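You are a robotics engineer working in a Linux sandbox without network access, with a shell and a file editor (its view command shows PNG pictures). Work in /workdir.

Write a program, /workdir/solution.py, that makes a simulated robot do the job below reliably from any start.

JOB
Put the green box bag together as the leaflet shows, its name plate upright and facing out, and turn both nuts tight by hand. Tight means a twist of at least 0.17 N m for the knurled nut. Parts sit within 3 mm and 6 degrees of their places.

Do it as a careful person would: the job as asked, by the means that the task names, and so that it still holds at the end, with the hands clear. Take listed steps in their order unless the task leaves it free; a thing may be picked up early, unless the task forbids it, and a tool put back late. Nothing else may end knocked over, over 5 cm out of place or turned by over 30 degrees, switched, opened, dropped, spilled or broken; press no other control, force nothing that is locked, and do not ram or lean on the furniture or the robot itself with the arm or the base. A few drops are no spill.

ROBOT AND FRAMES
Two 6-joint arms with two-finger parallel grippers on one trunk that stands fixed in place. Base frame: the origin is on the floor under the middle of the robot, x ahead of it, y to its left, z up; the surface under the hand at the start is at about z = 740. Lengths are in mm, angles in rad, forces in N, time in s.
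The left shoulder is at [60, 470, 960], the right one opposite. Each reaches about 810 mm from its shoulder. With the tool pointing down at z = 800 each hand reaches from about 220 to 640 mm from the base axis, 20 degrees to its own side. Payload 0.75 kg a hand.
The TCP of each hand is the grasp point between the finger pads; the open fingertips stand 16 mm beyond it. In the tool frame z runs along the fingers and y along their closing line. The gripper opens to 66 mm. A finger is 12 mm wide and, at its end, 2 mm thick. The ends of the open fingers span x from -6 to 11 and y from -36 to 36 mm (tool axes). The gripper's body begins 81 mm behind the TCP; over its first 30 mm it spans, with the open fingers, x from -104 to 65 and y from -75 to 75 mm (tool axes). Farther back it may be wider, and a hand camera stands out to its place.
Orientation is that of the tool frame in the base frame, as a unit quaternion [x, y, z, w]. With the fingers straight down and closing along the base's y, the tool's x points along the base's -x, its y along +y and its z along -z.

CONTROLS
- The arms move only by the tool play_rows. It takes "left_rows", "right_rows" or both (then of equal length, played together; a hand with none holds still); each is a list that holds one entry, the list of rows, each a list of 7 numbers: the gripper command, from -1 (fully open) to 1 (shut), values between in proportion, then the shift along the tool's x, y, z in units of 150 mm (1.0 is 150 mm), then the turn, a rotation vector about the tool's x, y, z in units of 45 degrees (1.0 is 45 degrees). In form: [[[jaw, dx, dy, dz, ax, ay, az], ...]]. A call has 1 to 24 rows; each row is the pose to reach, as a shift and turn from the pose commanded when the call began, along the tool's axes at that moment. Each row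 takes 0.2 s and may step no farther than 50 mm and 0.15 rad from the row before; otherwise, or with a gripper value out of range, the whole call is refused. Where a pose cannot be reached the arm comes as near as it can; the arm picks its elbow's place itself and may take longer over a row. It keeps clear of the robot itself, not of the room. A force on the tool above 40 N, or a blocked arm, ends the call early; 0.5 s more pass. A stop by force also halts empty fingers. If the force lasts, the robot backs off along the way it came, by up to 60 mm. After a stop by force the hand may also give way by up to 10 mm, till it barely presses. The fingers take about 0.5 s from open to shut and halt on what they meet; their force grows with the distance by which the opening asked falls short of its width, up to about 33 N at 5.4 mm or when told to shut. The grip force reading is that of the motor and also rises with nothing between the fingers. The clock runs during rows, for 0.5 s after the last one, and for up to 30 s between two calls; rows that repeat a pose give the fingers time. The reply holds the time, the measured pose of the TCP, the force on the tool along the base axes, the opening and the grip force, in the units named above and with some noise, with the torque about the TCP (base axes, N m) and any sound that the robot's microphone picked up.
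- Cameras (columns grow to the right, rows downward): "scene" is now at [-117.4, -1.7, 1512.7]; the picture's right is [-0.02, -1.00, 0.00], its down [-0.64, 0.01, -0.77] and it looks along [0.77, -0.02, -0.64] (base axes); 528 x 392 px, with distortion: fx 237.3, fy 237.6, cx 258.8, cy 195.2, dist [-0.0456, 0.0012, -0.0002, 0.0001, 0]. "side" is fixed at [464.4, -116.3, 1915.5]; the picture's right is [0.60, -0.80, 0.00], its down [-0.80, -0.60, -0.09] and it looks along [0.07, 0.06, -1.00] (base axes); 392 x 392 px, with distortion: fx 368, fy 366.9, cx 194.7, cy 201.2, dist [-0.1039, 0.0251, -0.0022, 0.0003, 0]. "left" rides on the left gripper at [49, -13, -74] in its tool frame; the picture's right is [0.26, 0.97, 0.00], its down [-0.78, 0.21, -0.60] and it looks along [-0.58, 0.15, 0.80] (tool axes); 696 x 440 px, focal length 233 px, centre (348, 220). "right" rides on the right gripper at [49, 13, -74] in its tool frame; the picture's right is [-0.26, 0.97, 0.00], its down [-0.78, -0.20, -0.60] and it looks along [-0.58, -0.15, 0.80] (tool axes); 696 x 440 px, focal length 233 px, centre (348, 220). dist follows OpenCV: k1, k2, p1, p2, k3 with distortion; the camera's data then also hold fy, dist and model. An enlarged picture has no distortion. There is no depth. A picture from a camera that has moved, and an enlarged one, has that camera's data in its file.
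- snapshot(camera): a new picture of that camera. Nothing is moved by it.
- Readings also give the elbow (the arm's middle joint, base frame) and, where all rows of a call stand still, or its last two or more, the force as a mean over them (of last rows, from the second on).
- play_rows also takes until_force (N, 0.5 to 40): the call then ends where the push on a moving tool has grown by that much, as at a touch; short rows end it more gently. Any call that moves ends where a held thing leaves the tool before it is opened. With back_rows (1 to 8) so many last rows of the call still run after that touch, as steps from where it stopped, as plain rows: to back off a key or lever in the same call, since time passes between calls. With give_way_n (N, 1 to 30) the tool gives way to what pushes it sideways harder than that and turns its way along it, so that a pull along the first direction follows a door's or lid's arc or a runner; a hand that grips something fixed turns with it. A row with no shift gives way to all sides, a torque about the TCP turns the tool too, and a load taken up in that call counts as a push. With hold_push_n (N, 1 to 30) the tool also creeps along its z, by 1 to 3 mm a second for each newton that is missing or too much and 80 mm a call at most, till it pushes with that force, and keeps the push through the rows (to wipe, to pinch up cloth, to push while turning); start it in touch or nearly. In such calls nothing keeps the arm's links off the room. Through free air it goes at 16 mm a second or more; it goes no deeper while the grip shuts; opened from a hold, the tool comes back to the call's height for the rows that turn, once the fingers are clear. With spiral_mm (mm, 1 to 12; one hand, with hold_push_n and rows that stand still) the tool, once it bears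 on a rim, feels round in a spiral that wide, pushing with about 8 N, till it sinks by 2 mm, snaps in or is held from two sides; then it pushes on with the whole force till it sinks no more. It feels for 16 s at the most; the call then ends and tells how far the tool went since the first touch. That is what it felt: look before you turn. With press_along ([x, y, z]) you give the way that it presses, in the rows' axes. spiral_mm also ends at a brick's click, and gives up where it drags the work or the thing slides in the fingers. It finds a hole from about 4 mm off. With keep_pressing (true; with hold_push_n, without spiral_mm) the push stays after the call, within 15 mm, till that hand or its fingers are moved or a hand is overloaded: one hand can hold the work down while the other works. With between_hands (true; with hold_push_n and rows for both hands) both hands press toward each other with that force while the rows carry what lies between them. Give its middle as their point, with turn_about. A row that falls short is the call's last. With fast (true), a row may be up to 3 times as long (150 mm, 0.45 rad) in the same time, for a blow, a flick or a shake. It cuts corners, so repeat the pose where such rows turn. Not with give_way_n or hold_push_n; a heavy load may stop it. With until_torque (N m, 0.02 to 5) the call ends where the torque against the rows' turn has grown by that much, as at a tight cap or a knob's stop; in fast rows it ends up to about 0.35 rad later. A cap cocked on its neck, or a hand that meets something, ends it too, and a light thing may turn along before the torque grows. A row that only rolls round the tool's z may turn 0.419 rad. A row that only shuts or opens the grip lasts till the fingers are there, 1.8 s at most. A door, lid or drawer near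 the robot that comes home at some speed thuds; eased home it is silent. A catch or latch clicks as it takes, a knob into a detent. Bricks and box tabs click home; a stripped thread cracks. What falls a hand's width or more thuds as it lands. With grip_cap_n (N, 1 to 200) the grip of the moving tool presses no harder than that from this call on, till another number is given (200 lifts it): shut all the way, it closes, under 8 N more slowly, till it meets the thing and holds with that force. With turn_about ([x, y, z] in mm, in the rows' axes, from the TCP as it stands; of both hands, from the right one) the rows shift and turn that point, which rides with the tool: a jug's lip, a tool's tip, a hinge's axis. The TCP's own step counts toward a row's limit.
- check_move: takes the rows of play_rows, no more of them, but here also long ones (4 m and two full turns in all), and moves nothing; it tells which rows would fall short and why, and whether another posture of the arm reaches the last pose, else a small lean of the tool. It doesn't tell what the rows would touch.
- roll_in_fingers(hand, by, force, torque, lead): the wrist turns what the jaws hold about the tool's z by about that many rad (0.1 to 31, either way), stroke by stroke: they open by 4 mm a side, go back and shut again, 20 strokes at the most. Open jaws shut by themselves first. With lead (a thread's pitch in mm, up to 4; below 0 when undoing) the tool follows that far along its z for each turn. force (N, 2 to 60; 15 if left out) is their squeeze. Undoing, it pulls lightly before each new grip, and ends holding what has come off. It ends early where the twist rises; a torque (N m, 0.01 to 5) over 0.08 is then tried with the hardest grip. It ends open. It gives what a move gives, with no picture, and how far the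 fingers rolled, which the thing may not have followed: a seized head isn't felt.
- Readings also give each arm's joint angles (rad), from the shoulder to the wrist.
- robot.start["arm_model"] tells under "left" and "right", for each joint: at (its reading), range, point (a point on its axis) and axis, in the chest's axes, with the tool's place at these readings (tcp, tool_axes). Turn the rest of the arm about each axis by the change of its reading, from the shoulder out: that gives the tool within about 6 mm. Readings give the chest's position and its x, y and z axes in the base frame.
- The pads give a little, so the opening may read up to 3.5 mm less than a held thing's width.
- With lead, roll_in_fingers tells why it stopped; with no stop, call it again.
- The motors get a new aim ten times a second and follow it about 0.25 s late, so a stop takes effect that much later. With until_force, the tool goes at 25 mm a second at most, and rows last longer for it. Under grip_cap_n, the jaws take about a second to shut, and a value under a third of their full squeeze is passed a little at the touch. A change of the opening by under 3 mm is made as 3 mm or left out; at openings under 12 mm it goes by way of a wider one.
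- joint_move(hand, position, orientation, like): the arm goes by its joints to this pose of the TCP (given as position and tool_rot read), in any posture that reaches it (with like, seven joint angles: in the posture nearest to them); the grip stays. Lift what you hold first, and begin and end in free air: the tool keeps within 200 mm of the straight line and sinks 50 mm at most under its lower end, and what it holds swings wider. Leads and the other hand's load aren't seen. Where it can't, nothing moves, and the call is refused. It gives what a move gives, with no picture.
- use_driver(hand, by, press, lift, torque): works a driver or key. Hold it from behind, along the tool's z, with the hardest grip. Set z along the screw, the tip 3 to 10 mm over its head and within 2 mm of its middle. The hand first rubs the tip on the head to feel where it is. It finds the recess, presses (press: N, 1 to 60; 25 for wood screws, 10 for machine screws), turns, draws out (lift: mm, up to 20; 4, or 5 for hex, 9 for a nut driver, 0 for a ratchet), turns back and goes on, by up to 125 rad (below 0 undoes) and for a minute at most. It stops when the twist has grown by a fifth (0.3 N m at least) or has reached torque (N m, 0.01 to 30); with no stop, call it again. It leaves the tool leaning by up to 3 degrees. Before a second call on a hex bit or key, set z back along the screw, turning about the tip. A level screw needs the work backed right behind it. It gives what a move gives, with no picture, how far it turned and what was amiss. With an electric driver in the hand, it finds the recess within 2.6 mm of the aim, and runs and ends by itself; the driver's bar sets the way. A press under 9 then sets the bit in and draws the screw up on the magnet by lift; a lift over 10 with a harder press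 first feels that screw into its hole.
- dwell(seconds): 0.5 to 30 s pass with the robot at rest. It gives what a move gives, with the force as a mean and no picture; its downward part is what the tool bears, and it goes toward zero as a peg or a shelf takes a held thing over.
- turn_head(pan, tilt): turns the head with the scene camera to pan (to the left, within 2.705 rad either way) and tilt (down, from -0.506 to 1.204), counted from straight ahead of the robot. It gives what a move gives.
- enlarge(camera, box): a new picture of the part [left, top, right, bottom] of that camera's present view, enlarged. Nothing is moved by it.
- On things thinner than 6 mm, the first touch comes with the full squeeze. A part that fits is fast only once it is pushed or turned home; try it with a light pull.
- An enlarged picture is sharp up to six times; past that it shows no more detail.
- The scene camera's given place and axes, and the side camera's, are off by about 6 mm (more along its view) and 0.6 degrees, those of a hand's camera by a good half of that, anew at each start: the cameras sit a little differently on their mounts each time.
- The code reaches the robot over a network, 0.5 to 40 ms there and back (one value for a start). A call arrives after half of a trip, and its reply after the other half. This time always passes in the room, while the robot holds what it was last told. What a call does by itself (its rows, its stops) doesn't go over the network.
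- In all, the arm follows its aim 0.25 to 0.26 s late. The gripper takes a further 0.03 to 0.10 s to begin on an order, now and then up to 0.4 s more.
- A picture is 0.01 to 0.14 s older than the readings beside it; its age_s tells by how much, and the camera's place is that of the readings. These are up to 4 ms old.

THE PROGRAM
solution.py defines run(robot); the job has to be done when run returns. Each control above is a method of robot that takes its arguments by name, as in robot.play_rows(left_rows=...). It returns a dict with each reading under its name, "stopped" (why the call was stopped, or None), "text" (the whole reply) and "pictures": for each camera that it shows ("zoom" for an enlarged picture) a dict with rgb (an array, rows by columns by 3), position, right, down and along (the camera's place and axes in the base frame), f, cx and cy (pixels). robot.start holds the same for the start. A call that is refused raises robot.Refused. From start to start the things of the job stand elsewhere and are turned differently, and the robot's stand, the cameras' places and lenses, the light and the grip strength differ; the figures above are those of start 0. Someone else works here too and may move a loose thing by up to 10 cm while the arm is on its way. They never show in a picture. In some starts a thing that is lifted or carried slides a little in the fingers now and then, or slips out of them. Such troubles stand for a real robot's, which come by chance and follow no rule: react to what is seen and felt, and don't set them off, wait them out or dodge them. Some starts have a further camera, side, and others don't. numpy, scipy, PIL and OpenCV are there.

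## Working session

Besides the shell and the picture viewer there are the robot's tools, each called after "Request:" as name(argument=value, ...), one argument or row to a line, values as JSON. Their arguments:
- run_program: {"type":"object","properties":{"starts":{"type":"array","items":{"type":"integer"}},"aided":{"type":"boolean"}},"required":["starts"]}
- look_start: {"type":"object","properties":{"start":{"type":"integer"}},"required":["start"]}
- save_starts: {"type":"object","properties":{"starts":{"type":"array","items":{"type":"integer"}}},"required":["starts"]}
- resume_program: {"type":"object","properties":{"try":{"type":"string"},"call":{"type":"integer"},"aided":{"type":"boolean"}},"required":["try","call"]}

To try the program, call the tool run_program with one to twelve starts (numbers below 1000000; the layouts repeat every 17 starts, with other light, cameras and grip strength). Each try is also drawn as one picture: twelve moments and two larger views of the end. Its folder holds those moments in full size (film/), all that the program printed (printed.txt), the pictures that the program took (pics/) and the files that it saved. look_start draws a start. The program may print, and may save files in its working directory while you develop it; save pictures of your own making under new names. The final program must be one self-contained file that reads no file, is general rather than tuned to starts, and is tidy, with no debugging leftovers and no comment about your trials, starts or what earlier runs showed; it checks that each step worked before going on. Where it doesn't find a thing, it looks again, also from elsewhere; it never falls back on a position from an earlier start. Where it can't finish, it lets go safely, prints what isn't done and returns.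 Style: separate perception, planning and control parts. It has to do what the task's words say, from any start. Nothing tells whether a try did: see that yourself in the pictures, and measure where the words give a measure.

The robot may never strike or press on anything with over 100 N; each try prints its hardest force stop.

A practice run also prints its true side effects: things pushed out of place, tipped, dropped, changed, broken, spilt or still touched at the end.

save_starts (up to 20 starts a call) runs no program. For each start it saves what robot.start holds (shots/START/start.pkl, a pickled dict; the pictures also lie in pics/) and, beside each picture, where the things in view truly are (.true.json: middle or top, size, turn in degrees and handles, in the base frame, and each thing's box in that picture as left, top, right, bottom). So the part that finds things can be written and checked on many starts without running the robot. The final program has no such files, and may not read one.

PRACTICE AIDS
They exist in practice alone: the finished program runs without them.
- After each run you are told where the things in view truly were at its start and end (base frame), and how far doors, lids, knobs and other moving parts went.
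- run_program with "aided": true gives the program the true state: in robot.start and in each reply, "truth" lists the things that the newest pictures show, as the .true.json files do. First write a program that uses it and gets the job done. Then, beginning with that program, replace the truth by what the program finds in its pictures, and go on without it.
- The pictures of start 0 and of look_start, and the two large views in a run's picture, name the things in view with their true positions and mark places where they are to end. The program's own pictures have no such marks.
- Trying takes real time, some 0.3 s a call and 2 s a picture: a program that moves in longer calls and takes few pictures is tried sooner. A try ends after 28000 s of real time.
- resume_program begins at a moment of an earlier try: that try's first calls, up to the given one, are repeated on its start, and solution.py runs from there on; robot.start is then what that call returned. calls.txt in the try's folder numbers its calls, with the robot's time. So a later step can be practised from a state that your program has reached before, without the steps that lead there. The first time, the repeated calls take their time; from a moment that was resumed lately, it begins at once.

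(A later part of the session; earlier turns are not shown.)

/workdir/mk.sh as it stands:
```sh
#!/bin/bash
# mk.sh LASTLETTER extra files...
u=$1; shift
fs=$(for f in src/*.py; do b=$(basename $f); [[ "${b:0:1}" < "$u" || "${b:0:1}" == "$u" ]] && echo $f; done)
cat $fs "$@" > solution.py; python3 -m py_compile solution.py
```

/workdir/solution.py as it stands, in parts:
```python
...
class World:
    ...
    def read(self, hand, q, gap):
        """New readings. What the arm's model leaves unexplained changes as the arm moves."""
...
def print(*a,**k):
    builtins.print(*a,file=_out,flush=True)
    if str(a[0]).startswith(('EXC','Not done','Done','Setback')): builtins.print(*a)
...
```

View /workdir/pics/m.png

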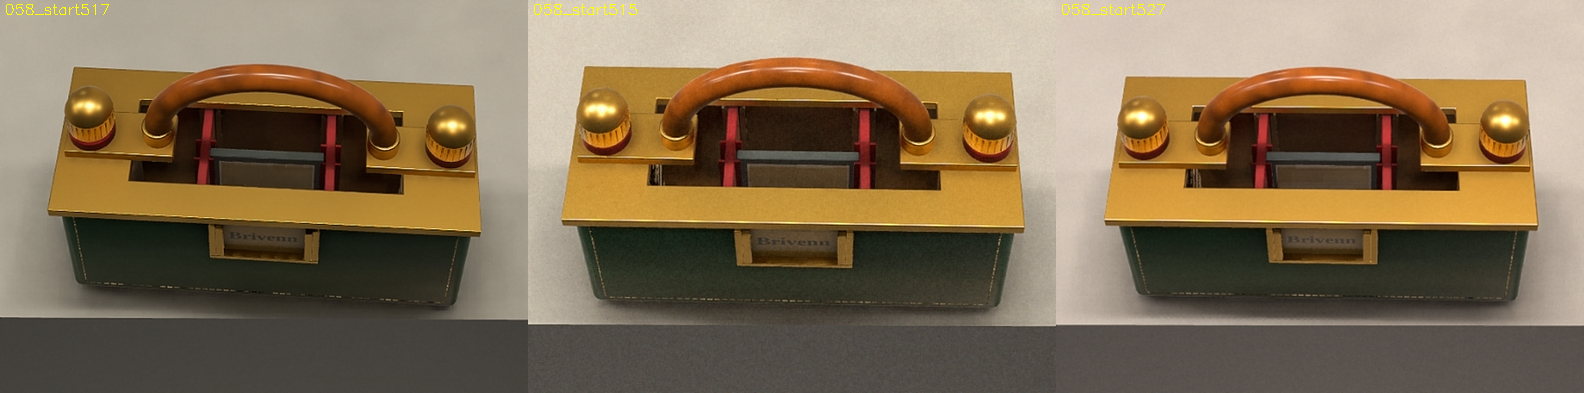

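```bash
cd /workdir && ./mk.sh m && cp solution.py old/solution_final_d.py && rm -rf old/src_058 && cp -r src old/src_058 && wc -l solution.py && awk 'length>120{print "long: "FNR}' solution.py; grep -n "print(\|open(\|pickle\|truth\|import \|sleep" solution.py; echo ---comments; grep -n "#" solution.py | grep -v "# ===\|# ---\|\"[ .+#]*\",\?$" | cut -c1-170; echo ---words; grep -n -i "trial\|run [0-9]\|start [0-9]\|earlier\|debug\|todo\|hack\|tuned\|practice" solution.py; cat > t52.py <<'EOF'
import ast,collections,re
s=open('solution.py').read();t=ast.parse(s);words=collections.Counter(re.findall(r'[A-Za-z_]\w*',s))
for n in ast.walk(t):
    if isinstance(n,(ast.FunctionDef,ast.ClassDef)) and words[n.name]<2 and not n.name.startswith('__'): print('unused def',n.name)
    if isinstance(n,ast.Name) and isinstance(n.ctx,ast.Store) and words[n.id]<2 and n.id!='_': print('unused name',n.id,n.lineno)
    if isinstance(n,ast.Attribute) and isinstance(n.ctx,ast.Store) and words[n.attr]<2: print('unused attr',n.attr,n.lineno)
    if isinstance(n,ast.alias) and words[n.asname or n.name]<2: print('unused import',n.name)
    if isinstance(n,ast.FunctionDef):
        loads={x.id for x in ast.walk(n) if isinstance(x,ast.Name) and isinstance(x.ctx,ast.Load)}
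        for x in ast.walk(n):
            if isinstance(x,ast.Name) and isinstance(x.ctx,ast.Store) and x.id not in loads and x.id!='_': print('unused local',n.name,x.id)
        for a in n.args.args:
            if a.arg not in loads and a.arg!='self': print('unused arg',n.name,a.arg)
EOF
python3 t52.py
```

```text
3202 solution.py
10:from contextlib import contextmanager, suppress
11:from copy import copy
12:from functools import lru_cache
13:from itertools import islice
15:import cv2
16:import numpy as np
17:from scipy.spatial import ConvexHull
18:from scipy.spatial.transform import Rotation
3183:                print(f"Setback: {setback}")
3196:            print("Not done: " + ", ".join(step[0] for step in steps))
3198:            print("Done: the bag is put together, and both nuts are tight")
---comments
30:# Geometry: poses are 4 x 4 matrices, lengths in mm, angles in rad
124:# Models: shapes made of convex pieces, and their edges
127:# Typical colour, and whether faces that look up are reliably the brighter ones.
302:# Models: the parts. x runs along a part, -y is its front, and the origin is the middle of its underside
340:# Too little light gets this deep into the bag to show any edges.
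372:# The name on the plate's front, in cells 0.5 mm wide and 1 mm high.
373:LETTERING = np.array([[" .+#".index(cell) for cell in row] for row in (
509:# What the two stands carry at first, and where.
512:# Where each part sits in the bag, in the leaflet's order.
554:# Models: the robot
659:# Perception: the edges of a known shape in a picture
731:        self.faint = self.same | (dull | (shiny & (facing < 0.2)))[seen]  # metal seen at a slant mirrors what is near
810:# Perception: where everything is, and how surely
836:    ARM_ERRORS = np.r_[[0.025] * 6, 5, 5, 5, 0.001, 0.0015, 0.004, 0.004]  # joint zeros, base shift, sag
1078:# Perception: finding things on the table by colour and outline
1082:# Hue (degrees, as against the table's colour), its range, and the least strength of colour.
1198:# Perception: finding a part that may lie anyhow
1363:# Perception: which way up a part is
1394:        self.detail = picture.f * abs(view[1]) / (view @ view)  # pixels to the mm
1440:# Perception: taking pictures and keeping the world up to date
1443:# How a thing may have moved unseen: a swing round the closing line of the fingers, and a doubt.
1493:        proves_swing = 0.87 if name in NUTS else 0.72  # a nut is nearly a ball
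1665:# Planning: keeping clear of things
1814:# Planning: which hand takes a part, how, and where to
1821:WORK_PLACE = pose((264, 12, TABLE), rot_z(-90 * DEG))  # where both arms reach the bag well
2186:# Control: the arms
2426:# Control: what a hand does with a part
2633:# Control: putting a part in
2732:# Control: the nuts
2737:SNUG, ENOUGH_TWIST, TIGHT = 0.08, 0.22, 0.34  # N m as read, of which about 0.03 is the wrist's own friction
2860:# The job: finding things
2956:# The job: its steps
---words
770:        expected pose allow; by rounds of random trials that close in."""
784:            trials = rng.multivariate_normal(mean, covariance, 1500, method="eigh", check_valid="ignore")
785:            trials[0] = mean
786:            cells = np.clip(trials @ self.rows.T + reach + 0.5, 0, 2 * reach).astype(int)
788:            merit += trials @ pull - 0.5 * np.sum(trials @ information * trials, 1)
789:            best = trials[np.argsort(-merit)[:40]]
1323:            trials = np.repeat(places[:, None], 36, 1)
1325:            trials[..., :3, :3] = turns @ trials[..., :3, :3]
1326:            trials[..., :3, 3] += self.middles(places)[:, None] + steps[..., :3] - self.middles(trials)
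1327:            trials = on_table(self.shape, trials, np.maximum(height_of(self.shape, trials), 0))
1328:            places = trials[np.arange(len(places)), self.score(trials, reach).argmax(1)]
```

```bash
cd /workdir && grep -c "samples" src/*.py | grep -v ":0"; sed -i 's/\btrials\b/samples/g' src/e_edges.py src/g_search.py && awk 'length>120{print FILENAME": "FNR}' src/*.py; ./mk.sh m && grep -n "samples" solution.py | cut -c1-150; python3 t52.py; cp solution.py old/solution_final_d.py; rm -rf old/src_058; cp -r src old/src_058; md5sum solution.py
```

```text
src/e_edges.py:3
769:        """The step that best puts the samples on edges, out of those that the covariance and the pull toward the
770:        expected pose allow; by rounds of random samples that close in."""
784:            samples = rng.multivariate_normal(mean, covariance, 1500, method="eigh", check_valid="ignore")
785:            samples[0] = mean
786:            cells = np.clip(samples @ self.rows.T + reach + 0.5, 0, 2 * reach).astype(int)
788:            merit += samples @ pull - 0.5 * np.sum(samples @ information * samples, 1)
789:            best = samples[np.argsort(-merit)[:40]]
795:        """Least squares on the edges within a width (pixels) of the samples: the step, what the edges tell about
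796:        the pose (information), and the share of the samples that lie on an edge."""
1323:            samples = np.repeat(places[:, None], 36, 1)
1325:            samples[..., :3, :3] = turns @ samples[..., :3, :3]
1326:            samples[..., :3, 3] += self.middles(places)[:, None] + steps[..., :3] - self.middles(samples)
1327:            samples = on_table(self.shape, samples, np.maximum(height_of(self.shape, samples), 0))
1328:            places = samples[np.arange(len(places)), self.score(samples, reach).argmax(1)]
cd1ee4ca5833df58d6a42ea20dd69599  solution.py
```

```bash
cd /workdir && cat > e11.py <<'EOF'
import re
for f in ('src/e_edges.py','src/g_search.py'):
    L=open(f).read().split('\n')
    for i,l in enumerate(L):
        if 'samples' in l and not ('puts the samples' in l or 'of the samples' in l): L[i]=re.sub(r'\bsamples\b','draws',l)
    open(f,'w').write('\n'.join(L))
EOF
python3 e11.py; ./mk.sh m && grep -n "draws\|samples" solution.py | cut -c1-140; python3 t52.py; awk 'length>120{print FNR}' solution.py; cp solution.py old/solution_final_d.py; rm -rf old/src_058; cp -r src old/src_058; md5sum solution.py; tail -4 solution.py
```

```text
769:        """The step that best puts the samples on edges, out of those that the covariance and the pull toward the
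770:        expected pose allow; by rounds of random draws that close in."""
784:            draws = rng.multivariate_normal(mean, covariance, 1500, method="eigh", check_valid="ignore")
785:            draws[0] = mean
786:            cells = np.clip(draws @ self.rows.T + reach + 0.5, 0, 2 * reach).astype(int)
788:            merit += draws @ pull - 0.5 * np.sum(draws @ information * draws, 1)
789:            best = draws[np.argsort(-merit)[:40]]
795:        """Least squares on the edges within a width (pixels) of the samples: the step, what the edges tell about
796:        the pose (information), and the share of the samples that lie on an edge."""
1323:            draws = np.repeat(places[:, None], 36, 1)
1325:            draws[..., :3, :3] = turns @ draws[..., :3, :3]
1326:            draws[..., :3, 3] += self.middles(places)[:, None] + steps[..., :3] - self.middles(draws)
1327:            draws = on_table(self.shape, draws, np.maximum(height_of(self.shape, draws), 0))
1328:            places = draws[np.arange(len(places)), self.score(draws, reach).argmax(1)]
2594:        """Pushes or draws a part over the table with shut fingertips. Where it ends has to be looked for."""
8e92ae8512388ead9e2799b41573910e  solution.py


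def run(robot):
    Job(robot).run()
```

Request:
run_program(
  starts=[600,601,602,603,604,605,606,607,608,609,610,611],
)

```text
start 600: the program ran to its end; ended at 1507 s after 839 calls; force stops 0; side effects: none; picture: runs/059_start600/film.png
truly, at the start (base frame, mm): bag lining middle [608.0, 251.0, 788.0], turned 93.0 degrees; divider middle [469.0, 488.0, 791.0], turned -82.0 degrees; divider middle [478.0, 421.0, 791.0], turned -82.0 degrees; mirror panel middle [488.0, 350.0, 790.0], turned -82.0 degrees; name plate middle [497.0, 282.0, 762.0], turned -82.0 degrees; bag rim middle [485.0, -254.0, 757.0], turned -107.0 degrees; bag handle middle [618.0, -158.0, 776.0], turned -79.0 degrees; leather washer middle [685.0, -225.0, 744.0], turned -77.0 degrees; leather washer middle [557.0, -4.0, 744.0], turned -163.0 degrees; knurled nut middle [481.0, 215.0, 751.0], turned 162.0 degrees; knurled nut middle [328.0, 241.0, 751.0], turned -159.0 degrees; box bag middle [466.0, 50.0, 807.0], turned -90.0 degrees; panel holder middle [483.0, 387.0, 752.0], turned -82.0 degrees; rim rest middle [485.0, -254.0, 747.0], turned -107.0 degrees
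truly, at the end (base frame, mm): bag lining middle [270.0, 5.0, 797.0], turned -93.0 degrees; divider middle [272.0, 39.0, 798.0], turned -3.0 degrees; divider middle [268.0, -30.0, 798.0], turned -3.0 degrees; mirror panel middle [271.0, 4.0, 797.0], turned -94.0 degrees; name plate middle [233.0, 7.0, 825.0], turned -93.0 degrees; bag rim middle [271.0, 4.0, 847.0], turned 87.0 degrees; bag handle middle [270.0, 5.0, 887.0], turned -93.0 degrees; leather washer middle [265.0, -90.0, 860.0], turned 11.0 degrees; leather washer middle [276.0, 99.0, 860.0], turned 135.0 degrees; knurled nut middle [265.0, -90.0, 876.0], turned 169.0 degrees; knurled nut middle [276.0, 100.0, 876.0], turned 72.0 degrees
Done: the bag is put together, and both nuts are tight

start 601: the program ran to its end; ended at 1852 s after 1113 calls; force stops 0; side effects: none; picture: runs/059_start601/film.png
truly, at the start (base frame, mm): bag lining middle [600.0, 43.0, 788.0], turned -101.0 degrees; divider middle [550.0, 381.0, 791.0], turned -101.0 degrees; divider middle [537.0, 314.0, 791.0], turned -101.0 degrees; mirror panel middle [524.0, 243.0, 790.0], turned -101.0 degrees; name plate middle [511.0, 177.0, 762.0], turned -101.0 degrees; bag rim middle [526.0, -354.0, 757.0], turned -86.0 degrees; bag handle middle [286.0, -89.0, 776.0], turned -87.0 degrees; leather washer middle [642.0, -166.0, 744.0], turned 48.0 degrees; leather washer middle [379.0, -247.0, 744.0], turned 67.0 degrees; knurled nut middle [380.0, -73.0, 751.0], turned 72.0 degrees; knurled nut middle [365.0, 197.0, 751.0], turned -173.0 degrees; box bag middle [466.0, -50.0, 807.0], turned -90.0 degrees; panel holder middle [531.0, 281.0, 752.0], turned -101.0 degrees; rim rest middle [526.0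, -354.0, 747.0], turned -86.0 degrees
truly, at the end (base frame, mm): bag lining middle [256.0, -2.0, 797.0], turned -93.0 degrees; divider middle [258.0, 32.0, 798.0], turned -2.0 degrees; divider middle [255.0, -36.0, 798.0], turned -3.0 degrees; mirror panel middle [257.0, -2.0, 797.0], turned -93.0 degrees; name plate middle [218.0, 0.0, 826.0], turned -93.0 degrees; bag rim middle [257.0, -1.0, 847.0], turned 87.0 degrees; bag handle middle [256.0, -1.0, 886.0], turned -93.0 degrees; leather washer middle [261.0, 94.0, 860.0], turned 78.0 degrees; leather washer middle [252.0, -96.0, 860.0], turned -109.0 degrees; knurled nut middle [252.0, -96.0, 876.0], turned 168.0 degrees; knurled nut middle [261.0, 94.0, 876.0], turned 176.0 degrees
Setback: the plate isn't held the way that was planned
Done: the bag is put together, and both nuts are tight

start 602: the program ran to its end; ended at 1620 s after 915 calls; force stops 0; side effects: none; picture: runs/059_start602/film.png
truly, at the start (base frame, mm): bag lining middle [291.0, 302.0, 788.0], turned 169.0 degrees; divider middle [571.0, 272.0, 791.0], turned -99.0 degrees; divider middle [560.0, 205.0, 791.0], turned -99.0 degrees; mirror panel middle [549.0, 134.0, 790.0], turned -99.0 degrees; name plate middle [539.0, 67.0, 762.0], turned -99.0 degrees; bag rim middle [373.0, -364.0, 757.0], turned -88.0 degrees; bag handle middle [685.0, -413.0, 776.0], turned 132.0 degrees; leather washer middle [646.0, -161.0, 744.0], turned 144.0 degrees; leather washer middle [544.0, -189.0, 744.0], turned -69.0 degrees; knurled nut middle [331.0, -49.0, 751.0], turned 102.0 degrees; knurled nut middle [445.0, 186.0, 751.0], turned 163.0 degrees; box bag middle [466.0, -100.0, 807.0], turned -90.0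 degrees; rim rest middle [373.0, -364.0, 747.0], turned -88.0 degrees; panel holder middle [555.0, 171.0, 752.0], turned -99.0 degrees
truly, at the end (base frame, mm): bag lining middle [257.0, 11.0, 797.0], turned 88.0 degrees; divider middle [258.0, 45.0, 798.0], turned -2.0 degrees; divider middle [255.0, -24.0, 798.0], turned -2.0 degrees; mirror panel middle [256.0, 10.0, 797.0], turned 87.0 degrees; name plate middle [219.0, 12.0, 825.0], turned -92.0 degrees; bag rim middle [256.0, 11.0, 847.0], turned -92.0 degrees; bag handle middle [257.0, 11.0, 887.0], turned -93.0 degrees; leather washer middle [261.0, 105.0, 860.0], turned 113.0 degrees; leather washer middle [253.0, -84.0, 860.0], turned 19.0 degrees; knurled nut middle [253.0, -84.0, 876.0], turned 175.0 degrees; knurled nut middle [261.0, 106.0, 876.0], turned -151.0 degrees; rim rest middle [373.0, -364.0, 747.0], turned -88.0 degrees
Done: the bag is put together, and both nuts are tight

start 603: the program ran to its end; ended at 1708 s after 977 calls; force stops 0; side effects: none; picture: runs/059_start603/film.png
truly, at the start (base frame, mm): bag lining middle [666.0, 189.0, 788.0], turned 89.0 degrees; divider middle [475.0, 242.0, 791.0], turned -90.0 degrees; divider middle [475.0, 174.0, 791.0], turned -90.0 degrees; mirror panel middle [475.0, 102.0, 790.0], turned -90.0 degrees; name plate middle [475.0, 34.0, 762.0], turned -90.0 degrees; bag rim middle [468.0, -419.0, 757.0], turned -64.0 degrees; bag handle middle [610.0, -421.0, 776.0], turned 89.0 degrees; leather washer middle [379.0, -188.0, 744.0], turned -98.0 degrees; leather washer middle [231.0, -283.0, 744.0], turned -81.0 degrees; knurled nut middle [421.0, 9.0, 751.0], turned 5.0 degrees; knurled nut middle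 [353.0, 19.0, 751.0], turned -105.0 degrees; box bag middle [466.0, -150.0, 807.0], turned -90.0 degrees; panel holder middle [475.0, 140.0, 752.0], turned -90.0 degrees
truly, at the end (base frame, mm): bag lining middle [249.0, 0.0, 797.0], turned 85.0 degrees; divider middle [252.0, 34.0, 798.0], turned -5.0 degrees; divider middle [246.0, -34.0, 798.0], turned -5.0 degrees; mirror panel middle [249.0, 0.0, 797.0], turned -95.0 degrees; name plate middle [211.0, 3.0, 825.0], turned -95.0 degrees; bag rim middle [249.0, 1.0, 847.0], turned -95.0 degrees; bag handle middle [249.0, 0.0, 886.0], turned 85.0 degrees; leather washer middle [257.0, 95.0, 860.0], turned -41.0 degrees; leather washer middle [241.0, -95.0, 860.0], turned -178.0 degrees; knurled nut middle [241.0, -95.0, 876.0], turned 94.0 degrees; knurled nut middle [257.0, 95.0, 876.0], turned 54.0 degrees
Setback: the left hand doesn't see the washer 1
Done: the bag is put together, and both nuts are tight

start 604: the program ran to its end; ended at 1507 s after 841 calls; force stops 0; side effects: none; picture: runs/059_start604/film.png
truly, at the start (base frame, mm): bag lining middle [583.0, 89.0, 788.0], turned 88.0 degrees; divider middle [485.0, 336.0, 791.0], turned -86.0 degrees; divider middle [490.0, 268.0, 791.0], turned -86.0 degrees; mirror panel middle [495.0, 196.0, 790.0], turned -86.0 degrees; name plate middle [500.0, 128.0, 762.0], turned -86.0 degrees; bag rim middle [410.0, -346.0, 757.0], turned -98.0 degrees; bag handle middle [644.0, -423.0, 776.0], turned -163.0 degrees; leather washer middle [633.0, -89.0, 744.0], turned -86.0 degrees; leather washer middle [390.0, -173.0, 744.0], turned 104.0 degrees; knurled nut middle [333.0, 175.0, 751.0], turned 145.0 degrees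; knurled nut middle [419.0, 167.0, 751.0], turned 116.0 degrees; box bag middle [466.0, -100.0, 807.0], turned -90.0 degrees; panel holder middle [492.0, 234.0, 752.0], turned -86.0 degrees; rim rest middle [410.0, -346.0, 747.0], turned -98.0 degrees
truly, at the end (base frame, mm): bag lining middle [252.0, 8.0, 797.0], turned 89.0 degrees; divider middle [254.0, 42.0, 798.0], turned -1.0 degrees; divider middle [252.0, -27.0, 798.0], turned -1.0 degrees; mirror panel middle [253.0, 7.0, 797.0], turned -91.0 degrees; name plate middle [215.0, 9.0, 825.0], turned -92.0 degrees; bag rim middle [252.0, 9.0, 847.0], turned -91.0 degrees; bag handle middle [252.0, 8.0, 886.0], turned -92.0 degrees; leather washer middle [255.0, 103.0, 860.0], turned -84.0 degrees; leather washer middle [249.0, -87.0, 860.0], turned -75.0 degrees; knurled nut middle [255.0, 103.0, 876.0], turned -163.0 degrees; knurled nut middle [250.0, -87.0, 876.0], turned 95.0 degrees
Done: the bag is put together, and both nuts are tight

start 605: the program ran to its end; ended at 1690 s after 958 calls; force stops 0; side effects: none; picture: runs/059_start605/film.png
truly, at the start (base frame, mm): bag lining middle [644.0, 156.0, 788.0], turned -78.0 degrees; divider middle [536.0, 371.0, 791.0], turned -104.0 degrees; divider middle [519.0, 306.0, 791.0], turned -104.0 degrees; mirror panel middle [501.0, 236.0, 790.0], turned -104.0 degrees; name plate middle [484.0, 170.0, 762.0], turned -104.0 degrees; bag rim middle [518.0, -327.0, 757.0], turned -98.0 degrees; bag handle middle [679.0, -149.0, 776.0], turned -104.0 degrees; leather washer middle [319.0, -112.0, 744.0], turned -81.0 degrees; leather washer middle [390.0, -217.0, 744.0], turned 101.0 degrees; knurled nut middle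 [397.0, 160.0, 751.0], turned -116.0 degrees; knurled nut middle [281.0, 201.0, 751.0], turned 102.0 degrees; panel holder middle [511.0, 273.0, 752.0], turned -104.0 degrees; box bag middle [516.0, -50.0, 807.0], turned -90.0 degrees
truly, at the end (base frame, mm): bag lining middle [261.0, 7.0, 797.0], turned -92.0 degrees; divider middle [263.0, 41.0, 798.0], turned -2.0 degrees; divider middle [260.0, -28.0, 798.0], turned -2.0 degrees; mirror panel middle [262.0, 6.0, 797.0], turned -92.0 degrees; name plate middle [223.0, 8.0, 825.0], turned -93.0 degrees; bag rim middle [261.0, 7.0, 847.0], turned 87.0 degrees; bag handle middle [261.0, 7.0, 886.0], turned -92.0 degrees; leather washer middle [258.0, -88.0, 860.0], turned 96.0 degrees; leather washer middle [265.0, 102.0, 860.0], turned -25.0 degrees; knurled nut middle [257.0, -88.0, 876.0], turned -148.0 degrees; knurled nut middle [266.0, 102.0, 876.0], turned -19.0 degrees
Done: the bag is put together, and both nuts are tight

start 606: the program ran to its end; ended at 1546 s after 850 calls; force stops 0; side effects: none; picture: runs/059_start606/film.png
truly, at the start (base frame, mm): bag lining middle [684.0, 226.0, 788.0], turned -148.0 degrees; divider middle [513.0, 377.0, 791.0], turned -82.0 degrees; divider middle [522.0, 309.0, 791.0], turned -82.0 degrees; mirror panel middle [531.0, 238.0, 790.0], turned -82.0 degrees; name plate middle [540.0, 170.0, 762.0], turned -82.0 degrees; bag rim middle [540.0, -338.0, 757.0], turned -96.0 degrees; bag handle middle [710.0, -345.0, 776.0], turned -108.0 degrees; leather washer middle [655.0, -116.0, 744.0], turned 101.0 degrees; leather washer middle [288.0, -291.0, 744.0], turned -151.0 degrees; knurled nut middle [332.0, 84.0, 751.0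], turned 61.0 degrees; knurled nut middle [324.0, 281.0, 751.0], turned 122.0 degrees; box bag middle [516.0, -50.0, 807.0], turned -90.0 degrees; rim rest middle [540.0, -338.0, 747.0], turned -96.0 degrees; panel holder middle [527.0, 276.0, 752.0], turned -82.0 degrees
truly, at the end (base frame, mm): bag lining middle [257.0, 3.0, 796.0], turned 89.0 degrees; divider middle [258.0, 37.0, 798.0], turned 0.0 degrees; divider middle [257.0, -31.0, 798.0], turned -1.0 degrees; mirror panel middle [258.0, 2.0, 797.0], turned -91.0 degrees; name plate middle [220.0, 4.0, 825.0], turned -91.0 degrees; bag rim middle [257.0, 4.0, 847.0], turned -91.0 degrees; bag handle middle [258.0, 4.0, 886.0], turned 89.0 degrees; leather washer middle [259.0, 98.0, 860.0], turned 93.0 degrees; leather washer middle [255.0, -91.0, 860.0], turned -61.0 degrees; knurled nut middle [256.0, -91.0, 876.0], turned 63.0 degrees; knurled nut middle [259.0, 99.0, 875.0], turned 164.0 degrees
Done: the bag is put together, and both nuts are tight

start 607: the program ran to its end; ended at 1536 s after 864 calls; force stops 0; side effects: none; picture: runs/059_start607/film.png
truly, at the start (base frame, mm): bag lining middle [593.0, 220.0, 788.0], turned 95.0 degrees; divider middle [442.0, 419.0, 791.0], turned -75.0 degrees; divider middle [459.0, 353.0, 791.0], turned -75.0 degrees; mirror panel middle [478.0, 283.0, 790.0], turned -75.0 degrees; name plate middle [495.0, 218.0, 762.0], turned -75.0 degrees; bag rim middle [459.0, -258.0, 757.0], turned -72.0 degrees; bag handle middle [641.0, -137.0, 776.0], turned -86.0 degrees; leather washer middle [294.0, -25.0, 744.0], turned -69.0 degrees; leather washer middle [621.0, 94.0, 744.0], turned -77.0 degrees; knurled nut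 middle [376.0, 138.0, 751.0], turned -100.0 degrees; knurled nut middle [374.0, 199.0, 751.0], turned -119.0 degrees; box bag middle [466.0, 50.0, 807.0], turned -90.0 degrees; rim rest middle [459.0, -258.0, 747.0], turned -72.0 degrees; panel holder middle [468.0, 320.0, 752.0], turned -75.0 degrees
truly, at the end (base frame, mm): bag lining middle [256.0, 1.0, 797.0], turned -92.0 degrees; divider middle [257.0, 35.0, 798.0], turned -2.0 degrees; divider middle [255.0, -33.0, 798.0], turned -2.0 degrees; mirror panel middle [256.0, 1.0, 797.0], turned -92.0 degrees; name plate middle [218.0, 3.0, 825.0], turned -92.0 degrees; bag rim middle [255.0, 2.0, 847.0], turned -92.0 degrees; bag handle middle [256.0, 1.0, 887.0], turned -92.0 degrees; leather washer middle [252.0, -93.0, 860.0], turned -79.0 degrees; knurled nut middle [252.0, -93.0, 876.0], turned -161.0 degrees; knurled nut middle [260.0, 97.0, 876.0], turned -71.0 degrees
Done: the bag is put together, and both nuts are tight

start 608: the program ran to its end; ended at 1743 s after 924 calls; force stops 0; side effects: none; picture: runs/059_start608/film.png
truly, at the start (base frame, mm): bag lining middle [309.0, 310.0, 788.0], turned -3.0 degrees; divider middle [575.0, 312.0, 791.0], turned -70.0 degrees; divider middle [599.0, 248.0, 791.0], turned -70.0 degrees; mirror panel middle [624.0, 181.0, 790.0], turned -70.0 degrees; name plate middle [648.0, 117.0, 762.0], turned -70.0 degrees; bag rim middle [552.0, -357.0, 757.0], turned -87.0 degrees; bag handle middle [651.0, -321.0, 776.0], turned -87.0 degrees; leather washer middle [444.0, -82.0, 744.0], turned -18.0 degrees; leather washer middle [434.0, -185.0, 744.0], turned -55.0 degrees; knurled nut middle [453.0, 103.0, 751.0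], turned -84.0 degrees; knurled nut middle [233.0, 137.0, 751.0], turned 117.0 degrees; box bag middle [516.0, -50.0, 807.0], turned -90.0 degrees; rim rest middle [552.0, -357.0, 747.0], turned -87.0 degrees
truly, at the end (base frame, mm): bag lining middle [257.0, 17.0, 797.0], turned -92.0 degrees; divider middle [258.0, 51.0, 798.0], turned -2.0 degrees; divider middle [255.0, -18.0, 798.0], turned 178.0 degrees; mirror panel middle [256.0, 17.0, 797.0], turned 88.0 degrees; name plate middle [219.0, 18.0, 825.0], turned -92.0 degrees; bag rim middle [257.0, 17.0, 847.0], turned -92.0 degrees; bag handle middle [257.0, 16.0, 887.0], turned 88.0 degrees; leather washer middle [261.0, 111.0, 860.0], turned -112.0 degrees; leather washer middle [253.0, -78.0, 860.0], turned 155.0 degrees; knurled nut middle [254.0, -78.0, 876.0], turned -12.0 degrees; knurled nut middle [261.0, 112.0, 876.0], turned 159.0 degrees
Done: the bag is put together, and both nuts are tight

start 609: the program ran to its end; ended at 2098 s after 1121 calls; force stops 0; side effects: none; picture: runs/059_start609/film.png
truly, at the start (base frame, mm): bag lining middle [671.0, 134.0, 788.0], turned -54.0 degrees; divider middle [620.0, 475.0, 791.0], turned -101.0 degrees; divider middle [607.0, 408.0, 791.0], turned -101.0 degrees; mirror panel middle [593.0, 337.0, 790.0], turned -101.0 degrees; name plate middle [580.0, 271.0, 762.0], turned -101.0 degrees; bag rim middle [665.0, -121.0, 757.0], turned -71.0 degrees; bag handle middle [493.0, -237.0, 776.0], turned 59.0 degrees; leather washer middle [427.0, -32.0, 744.0], turned 15.0 degrees; leather washer middle [327.0, -136.0, 744.0], turned -129.0 degrees; knurled nut middle [365.0, 130.0, 751.0], turned 74.0 degrees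; knurled nut middle [434.0, 414.0, 751.0], turned -30.0 degrees; box bag middle [516.0, 50.0, 807.0], turned -90.0 degrees; panel holder middle [600.0, 375.0, 752.0], turned -101.0 degrees
truly, at the end (base frame, mm): bag lining middle [262.0, 2.0, 797.0], turned -93.0 degrees; divider middle [264.0, 37.0, 798.0], turned -2.0 degrees; divider middle [261.0, -31.0, 798.0], turned -3.0 degrees; mirror panel middle [263.0, 3.0, 797.0], turned -93.0 degrees; name plate middle [224.0, 4.0, 825.0], turned -93.0 degrees; bag rim middle [262.0, 3.0, 847.0], turned 88.0 degrees; bag handle middle [262.0, 3.0, 886.0], turned 87.0 degrees; leather washer middle [257.0, -92.0, 860.0], turned -161.0 degrees; leather washer middle [266.0, 98.0, 860.0], turned -114.0 degrees; knurled nut middle [267.0, 98.0, 875.0], turned 60.0 degrees; knurled nut middle [257.0, -92.0, 876.0], turned 53.0 degrees
Setback: the right arm was stopped: stopped in row 5 (right hand): the held thing left the tool; the commanded pose is now the measured one
Setback: the right arm was stopped: stopped in row 10 (right hand): the held thing left the tool; the commanded pose is now the measured one
Setback: the right hand doesn't see the rim
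Setback: the left arm was stopped: stopped in row 6 (left hand): the held thing left the tool; the commanded pose is now the measured one
Done: the bag is put together, and both nuts are tight

start 610: the program ran to its end; ended at 1552 s after 863 calls; force stops 0; side effects: none; picture: runs/059_start610/film.png
truly, at the start (base frame, mm): bag lining middle [662.0, 196.0, 788.0], turned -114.0 degrees; divider middle [522.0, 273.0, 791.0], turned -89.0 degrees; divider middle [523.0, 205.0, 791.0], turned -89.0 degrees; mirror panel middle [524.0, 133.0, 790.0], turned -89.0 degrees; name plate middle [525.0, 65.0, 762.0], turned -89.0 degrees; bag rim middle [527.0, -429.0, 757.0], turned -101.0 degrees; bag handle middle [719.0, -292.0, 776.0], turned 95.0 degrees; leather washer middle [416.0, -333.0, 744.0], turned 83.0 degrees; leather washer middle [622.0, -272.0, 744.0], turned 6.0 degrees; knurled nut middle [384.0, 9.0, 751.0], turned -146.0 degrees; knurled nut middle [447.0, 30.0, 751.0], turned 64.0 degrees; box bag middle [516.0, -150.0, 807.0], turned -90.0 degrees; rim rest middle [527.0, -429.0, 747.0], turned -101.0 degrees; peg board middle [500.0, 935.0, 747.0], turned -90.0 degrees
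truly, at the end (base frame, mm): bag lining middle [265.0, 15.0, 797.0], turned 87.0 degrees; divider middle [268.0, 49.0, 798.0], turned -3.0 degrees; divider middle [264.0, -19.0, 798.0], turned -3.0 degrees; mirror panel middle [266.0, 15.0, 797.0], turned -93.0 degrees; name plate middle [227.0, 18.0, 825.0], turned -93.0 degrees; bag rim middle [266.0, 16.0, 847.0], turned -93.0 degrees; bag handle middle [265.0, 15.0, 887.0], turned -93.0 degrees; leather washer middle [259.0, -79.0, 860.0], turned -94.0 degrees; leather washer middle [271.0, 110.0, 860.0], turned 33.0 degrees; knurled nut middle [260.0, -79.0, 876.0], turned 63.0 degrees; knurled nut middle [271.0, 111.0, 876.0], turned -65.0 degrees
Done: the bag is put together, and both nuts are tight

start 611: the program ran to its end; ended at 3078 s after 1362 calls; force stops 0; side effects: none; picture: runs/059_start611/film.png
truly, at the start (base frame, mm): bag lining middle [606.0, 202.0, 788.0], turned 175.0 degrees; divider middle [414.0, 399.0, 791.0], turned -75.0 degrees; divider middle [432.0, 334.0, 791.0], turned -75.0 degrees; mirror panel middle [451.0, 264.0, 790.0], turned -75.0 degrees; name plate middle [469.0, 199.0, 762.0], turned -75.0 degrees; bag rim middle [489.0, -264.0, 757.0], turned -97.0 degrees; bag handle middle [631.0, -225.0, 776.0], turned -76.0 degrees; leather washer middle [583.0, 71.0, 744.0], turned -107.0 degrees; leather washer middle [231.0, -323.0, 744.0], turned 149.0 degrees; knurled nut middle [224.0, 231.0, 751.0], turned -66.0 degrees; knurled nut middle [333.0, 264.0, 751.0], turned -82.0 degrees; panel holder middle [441.0, 301.0, 752.0], turned -75.0 degrees; box bag middle [466.0, 0.0, 807.0], turned -90.0 degrees; rim rest middle [489.0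, -264.0, 747.0], turned -97.0 degrees
truly, at the end (base frame, mm): bag lining middle [265.0, 10.0, 797.0], turned 90.0 degrees; divider middle [265.0, 44.0, 798.0], turned 0.0 degrees; divider middle [265.0, -24.0, 798.0], turned 0.0 degrees; mirror panel middle [265.0, 9.0, 797.0], turned -90.0 degrees; name plate middle [227.0, 10.0, 826.0], turned -89.0 degrees; bag rim middle [265.0, 11.0, 848.0], turned -90.0 degrees; bag handle middle [265.0, 11.0, 887.0], turned 90.0 degrees; leather washer middle [265.0, 105.0, 861.0], turned -165.0 degrees; leather washer middle [267.0, -84.0, 861.0], turned 69.0 degrees; knurled nut middle [363.0, -117.0, 751.0], turned 32.0 degrees; knurled nut middle [264.0, 106.0, 876.0], turned 92.0 degrees
Setback: the right hand doesn't see the nut 2
Setback: no hand gets at the nut 2
Setback: the nut 2 isn't found
Setback: the nut 2 isn't found
Setback: the nut 2 isn't found
Setback: the nut 2 isn't found
Setback: the nut 2 isn't found
Setback: the nut 2 isn't found
Not done: fit the nut 2, tighten the nut 1, tighten the nut 2
```

```bash
cd /workdir; head -3 runs/059_start611/calls.txt; wc -l runs/059_start611/calls.txt; grep -n -i "stop\|thud\|left the" runs/059_start611/calls.txt | tail; ls runs/059_start611/pics | wc -l
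```

```text
1 1.2 s turn_head
2 1.2 s snapshot
3 3.6 s joint_move
1362 runs/059_start611/calls.txt
832
```

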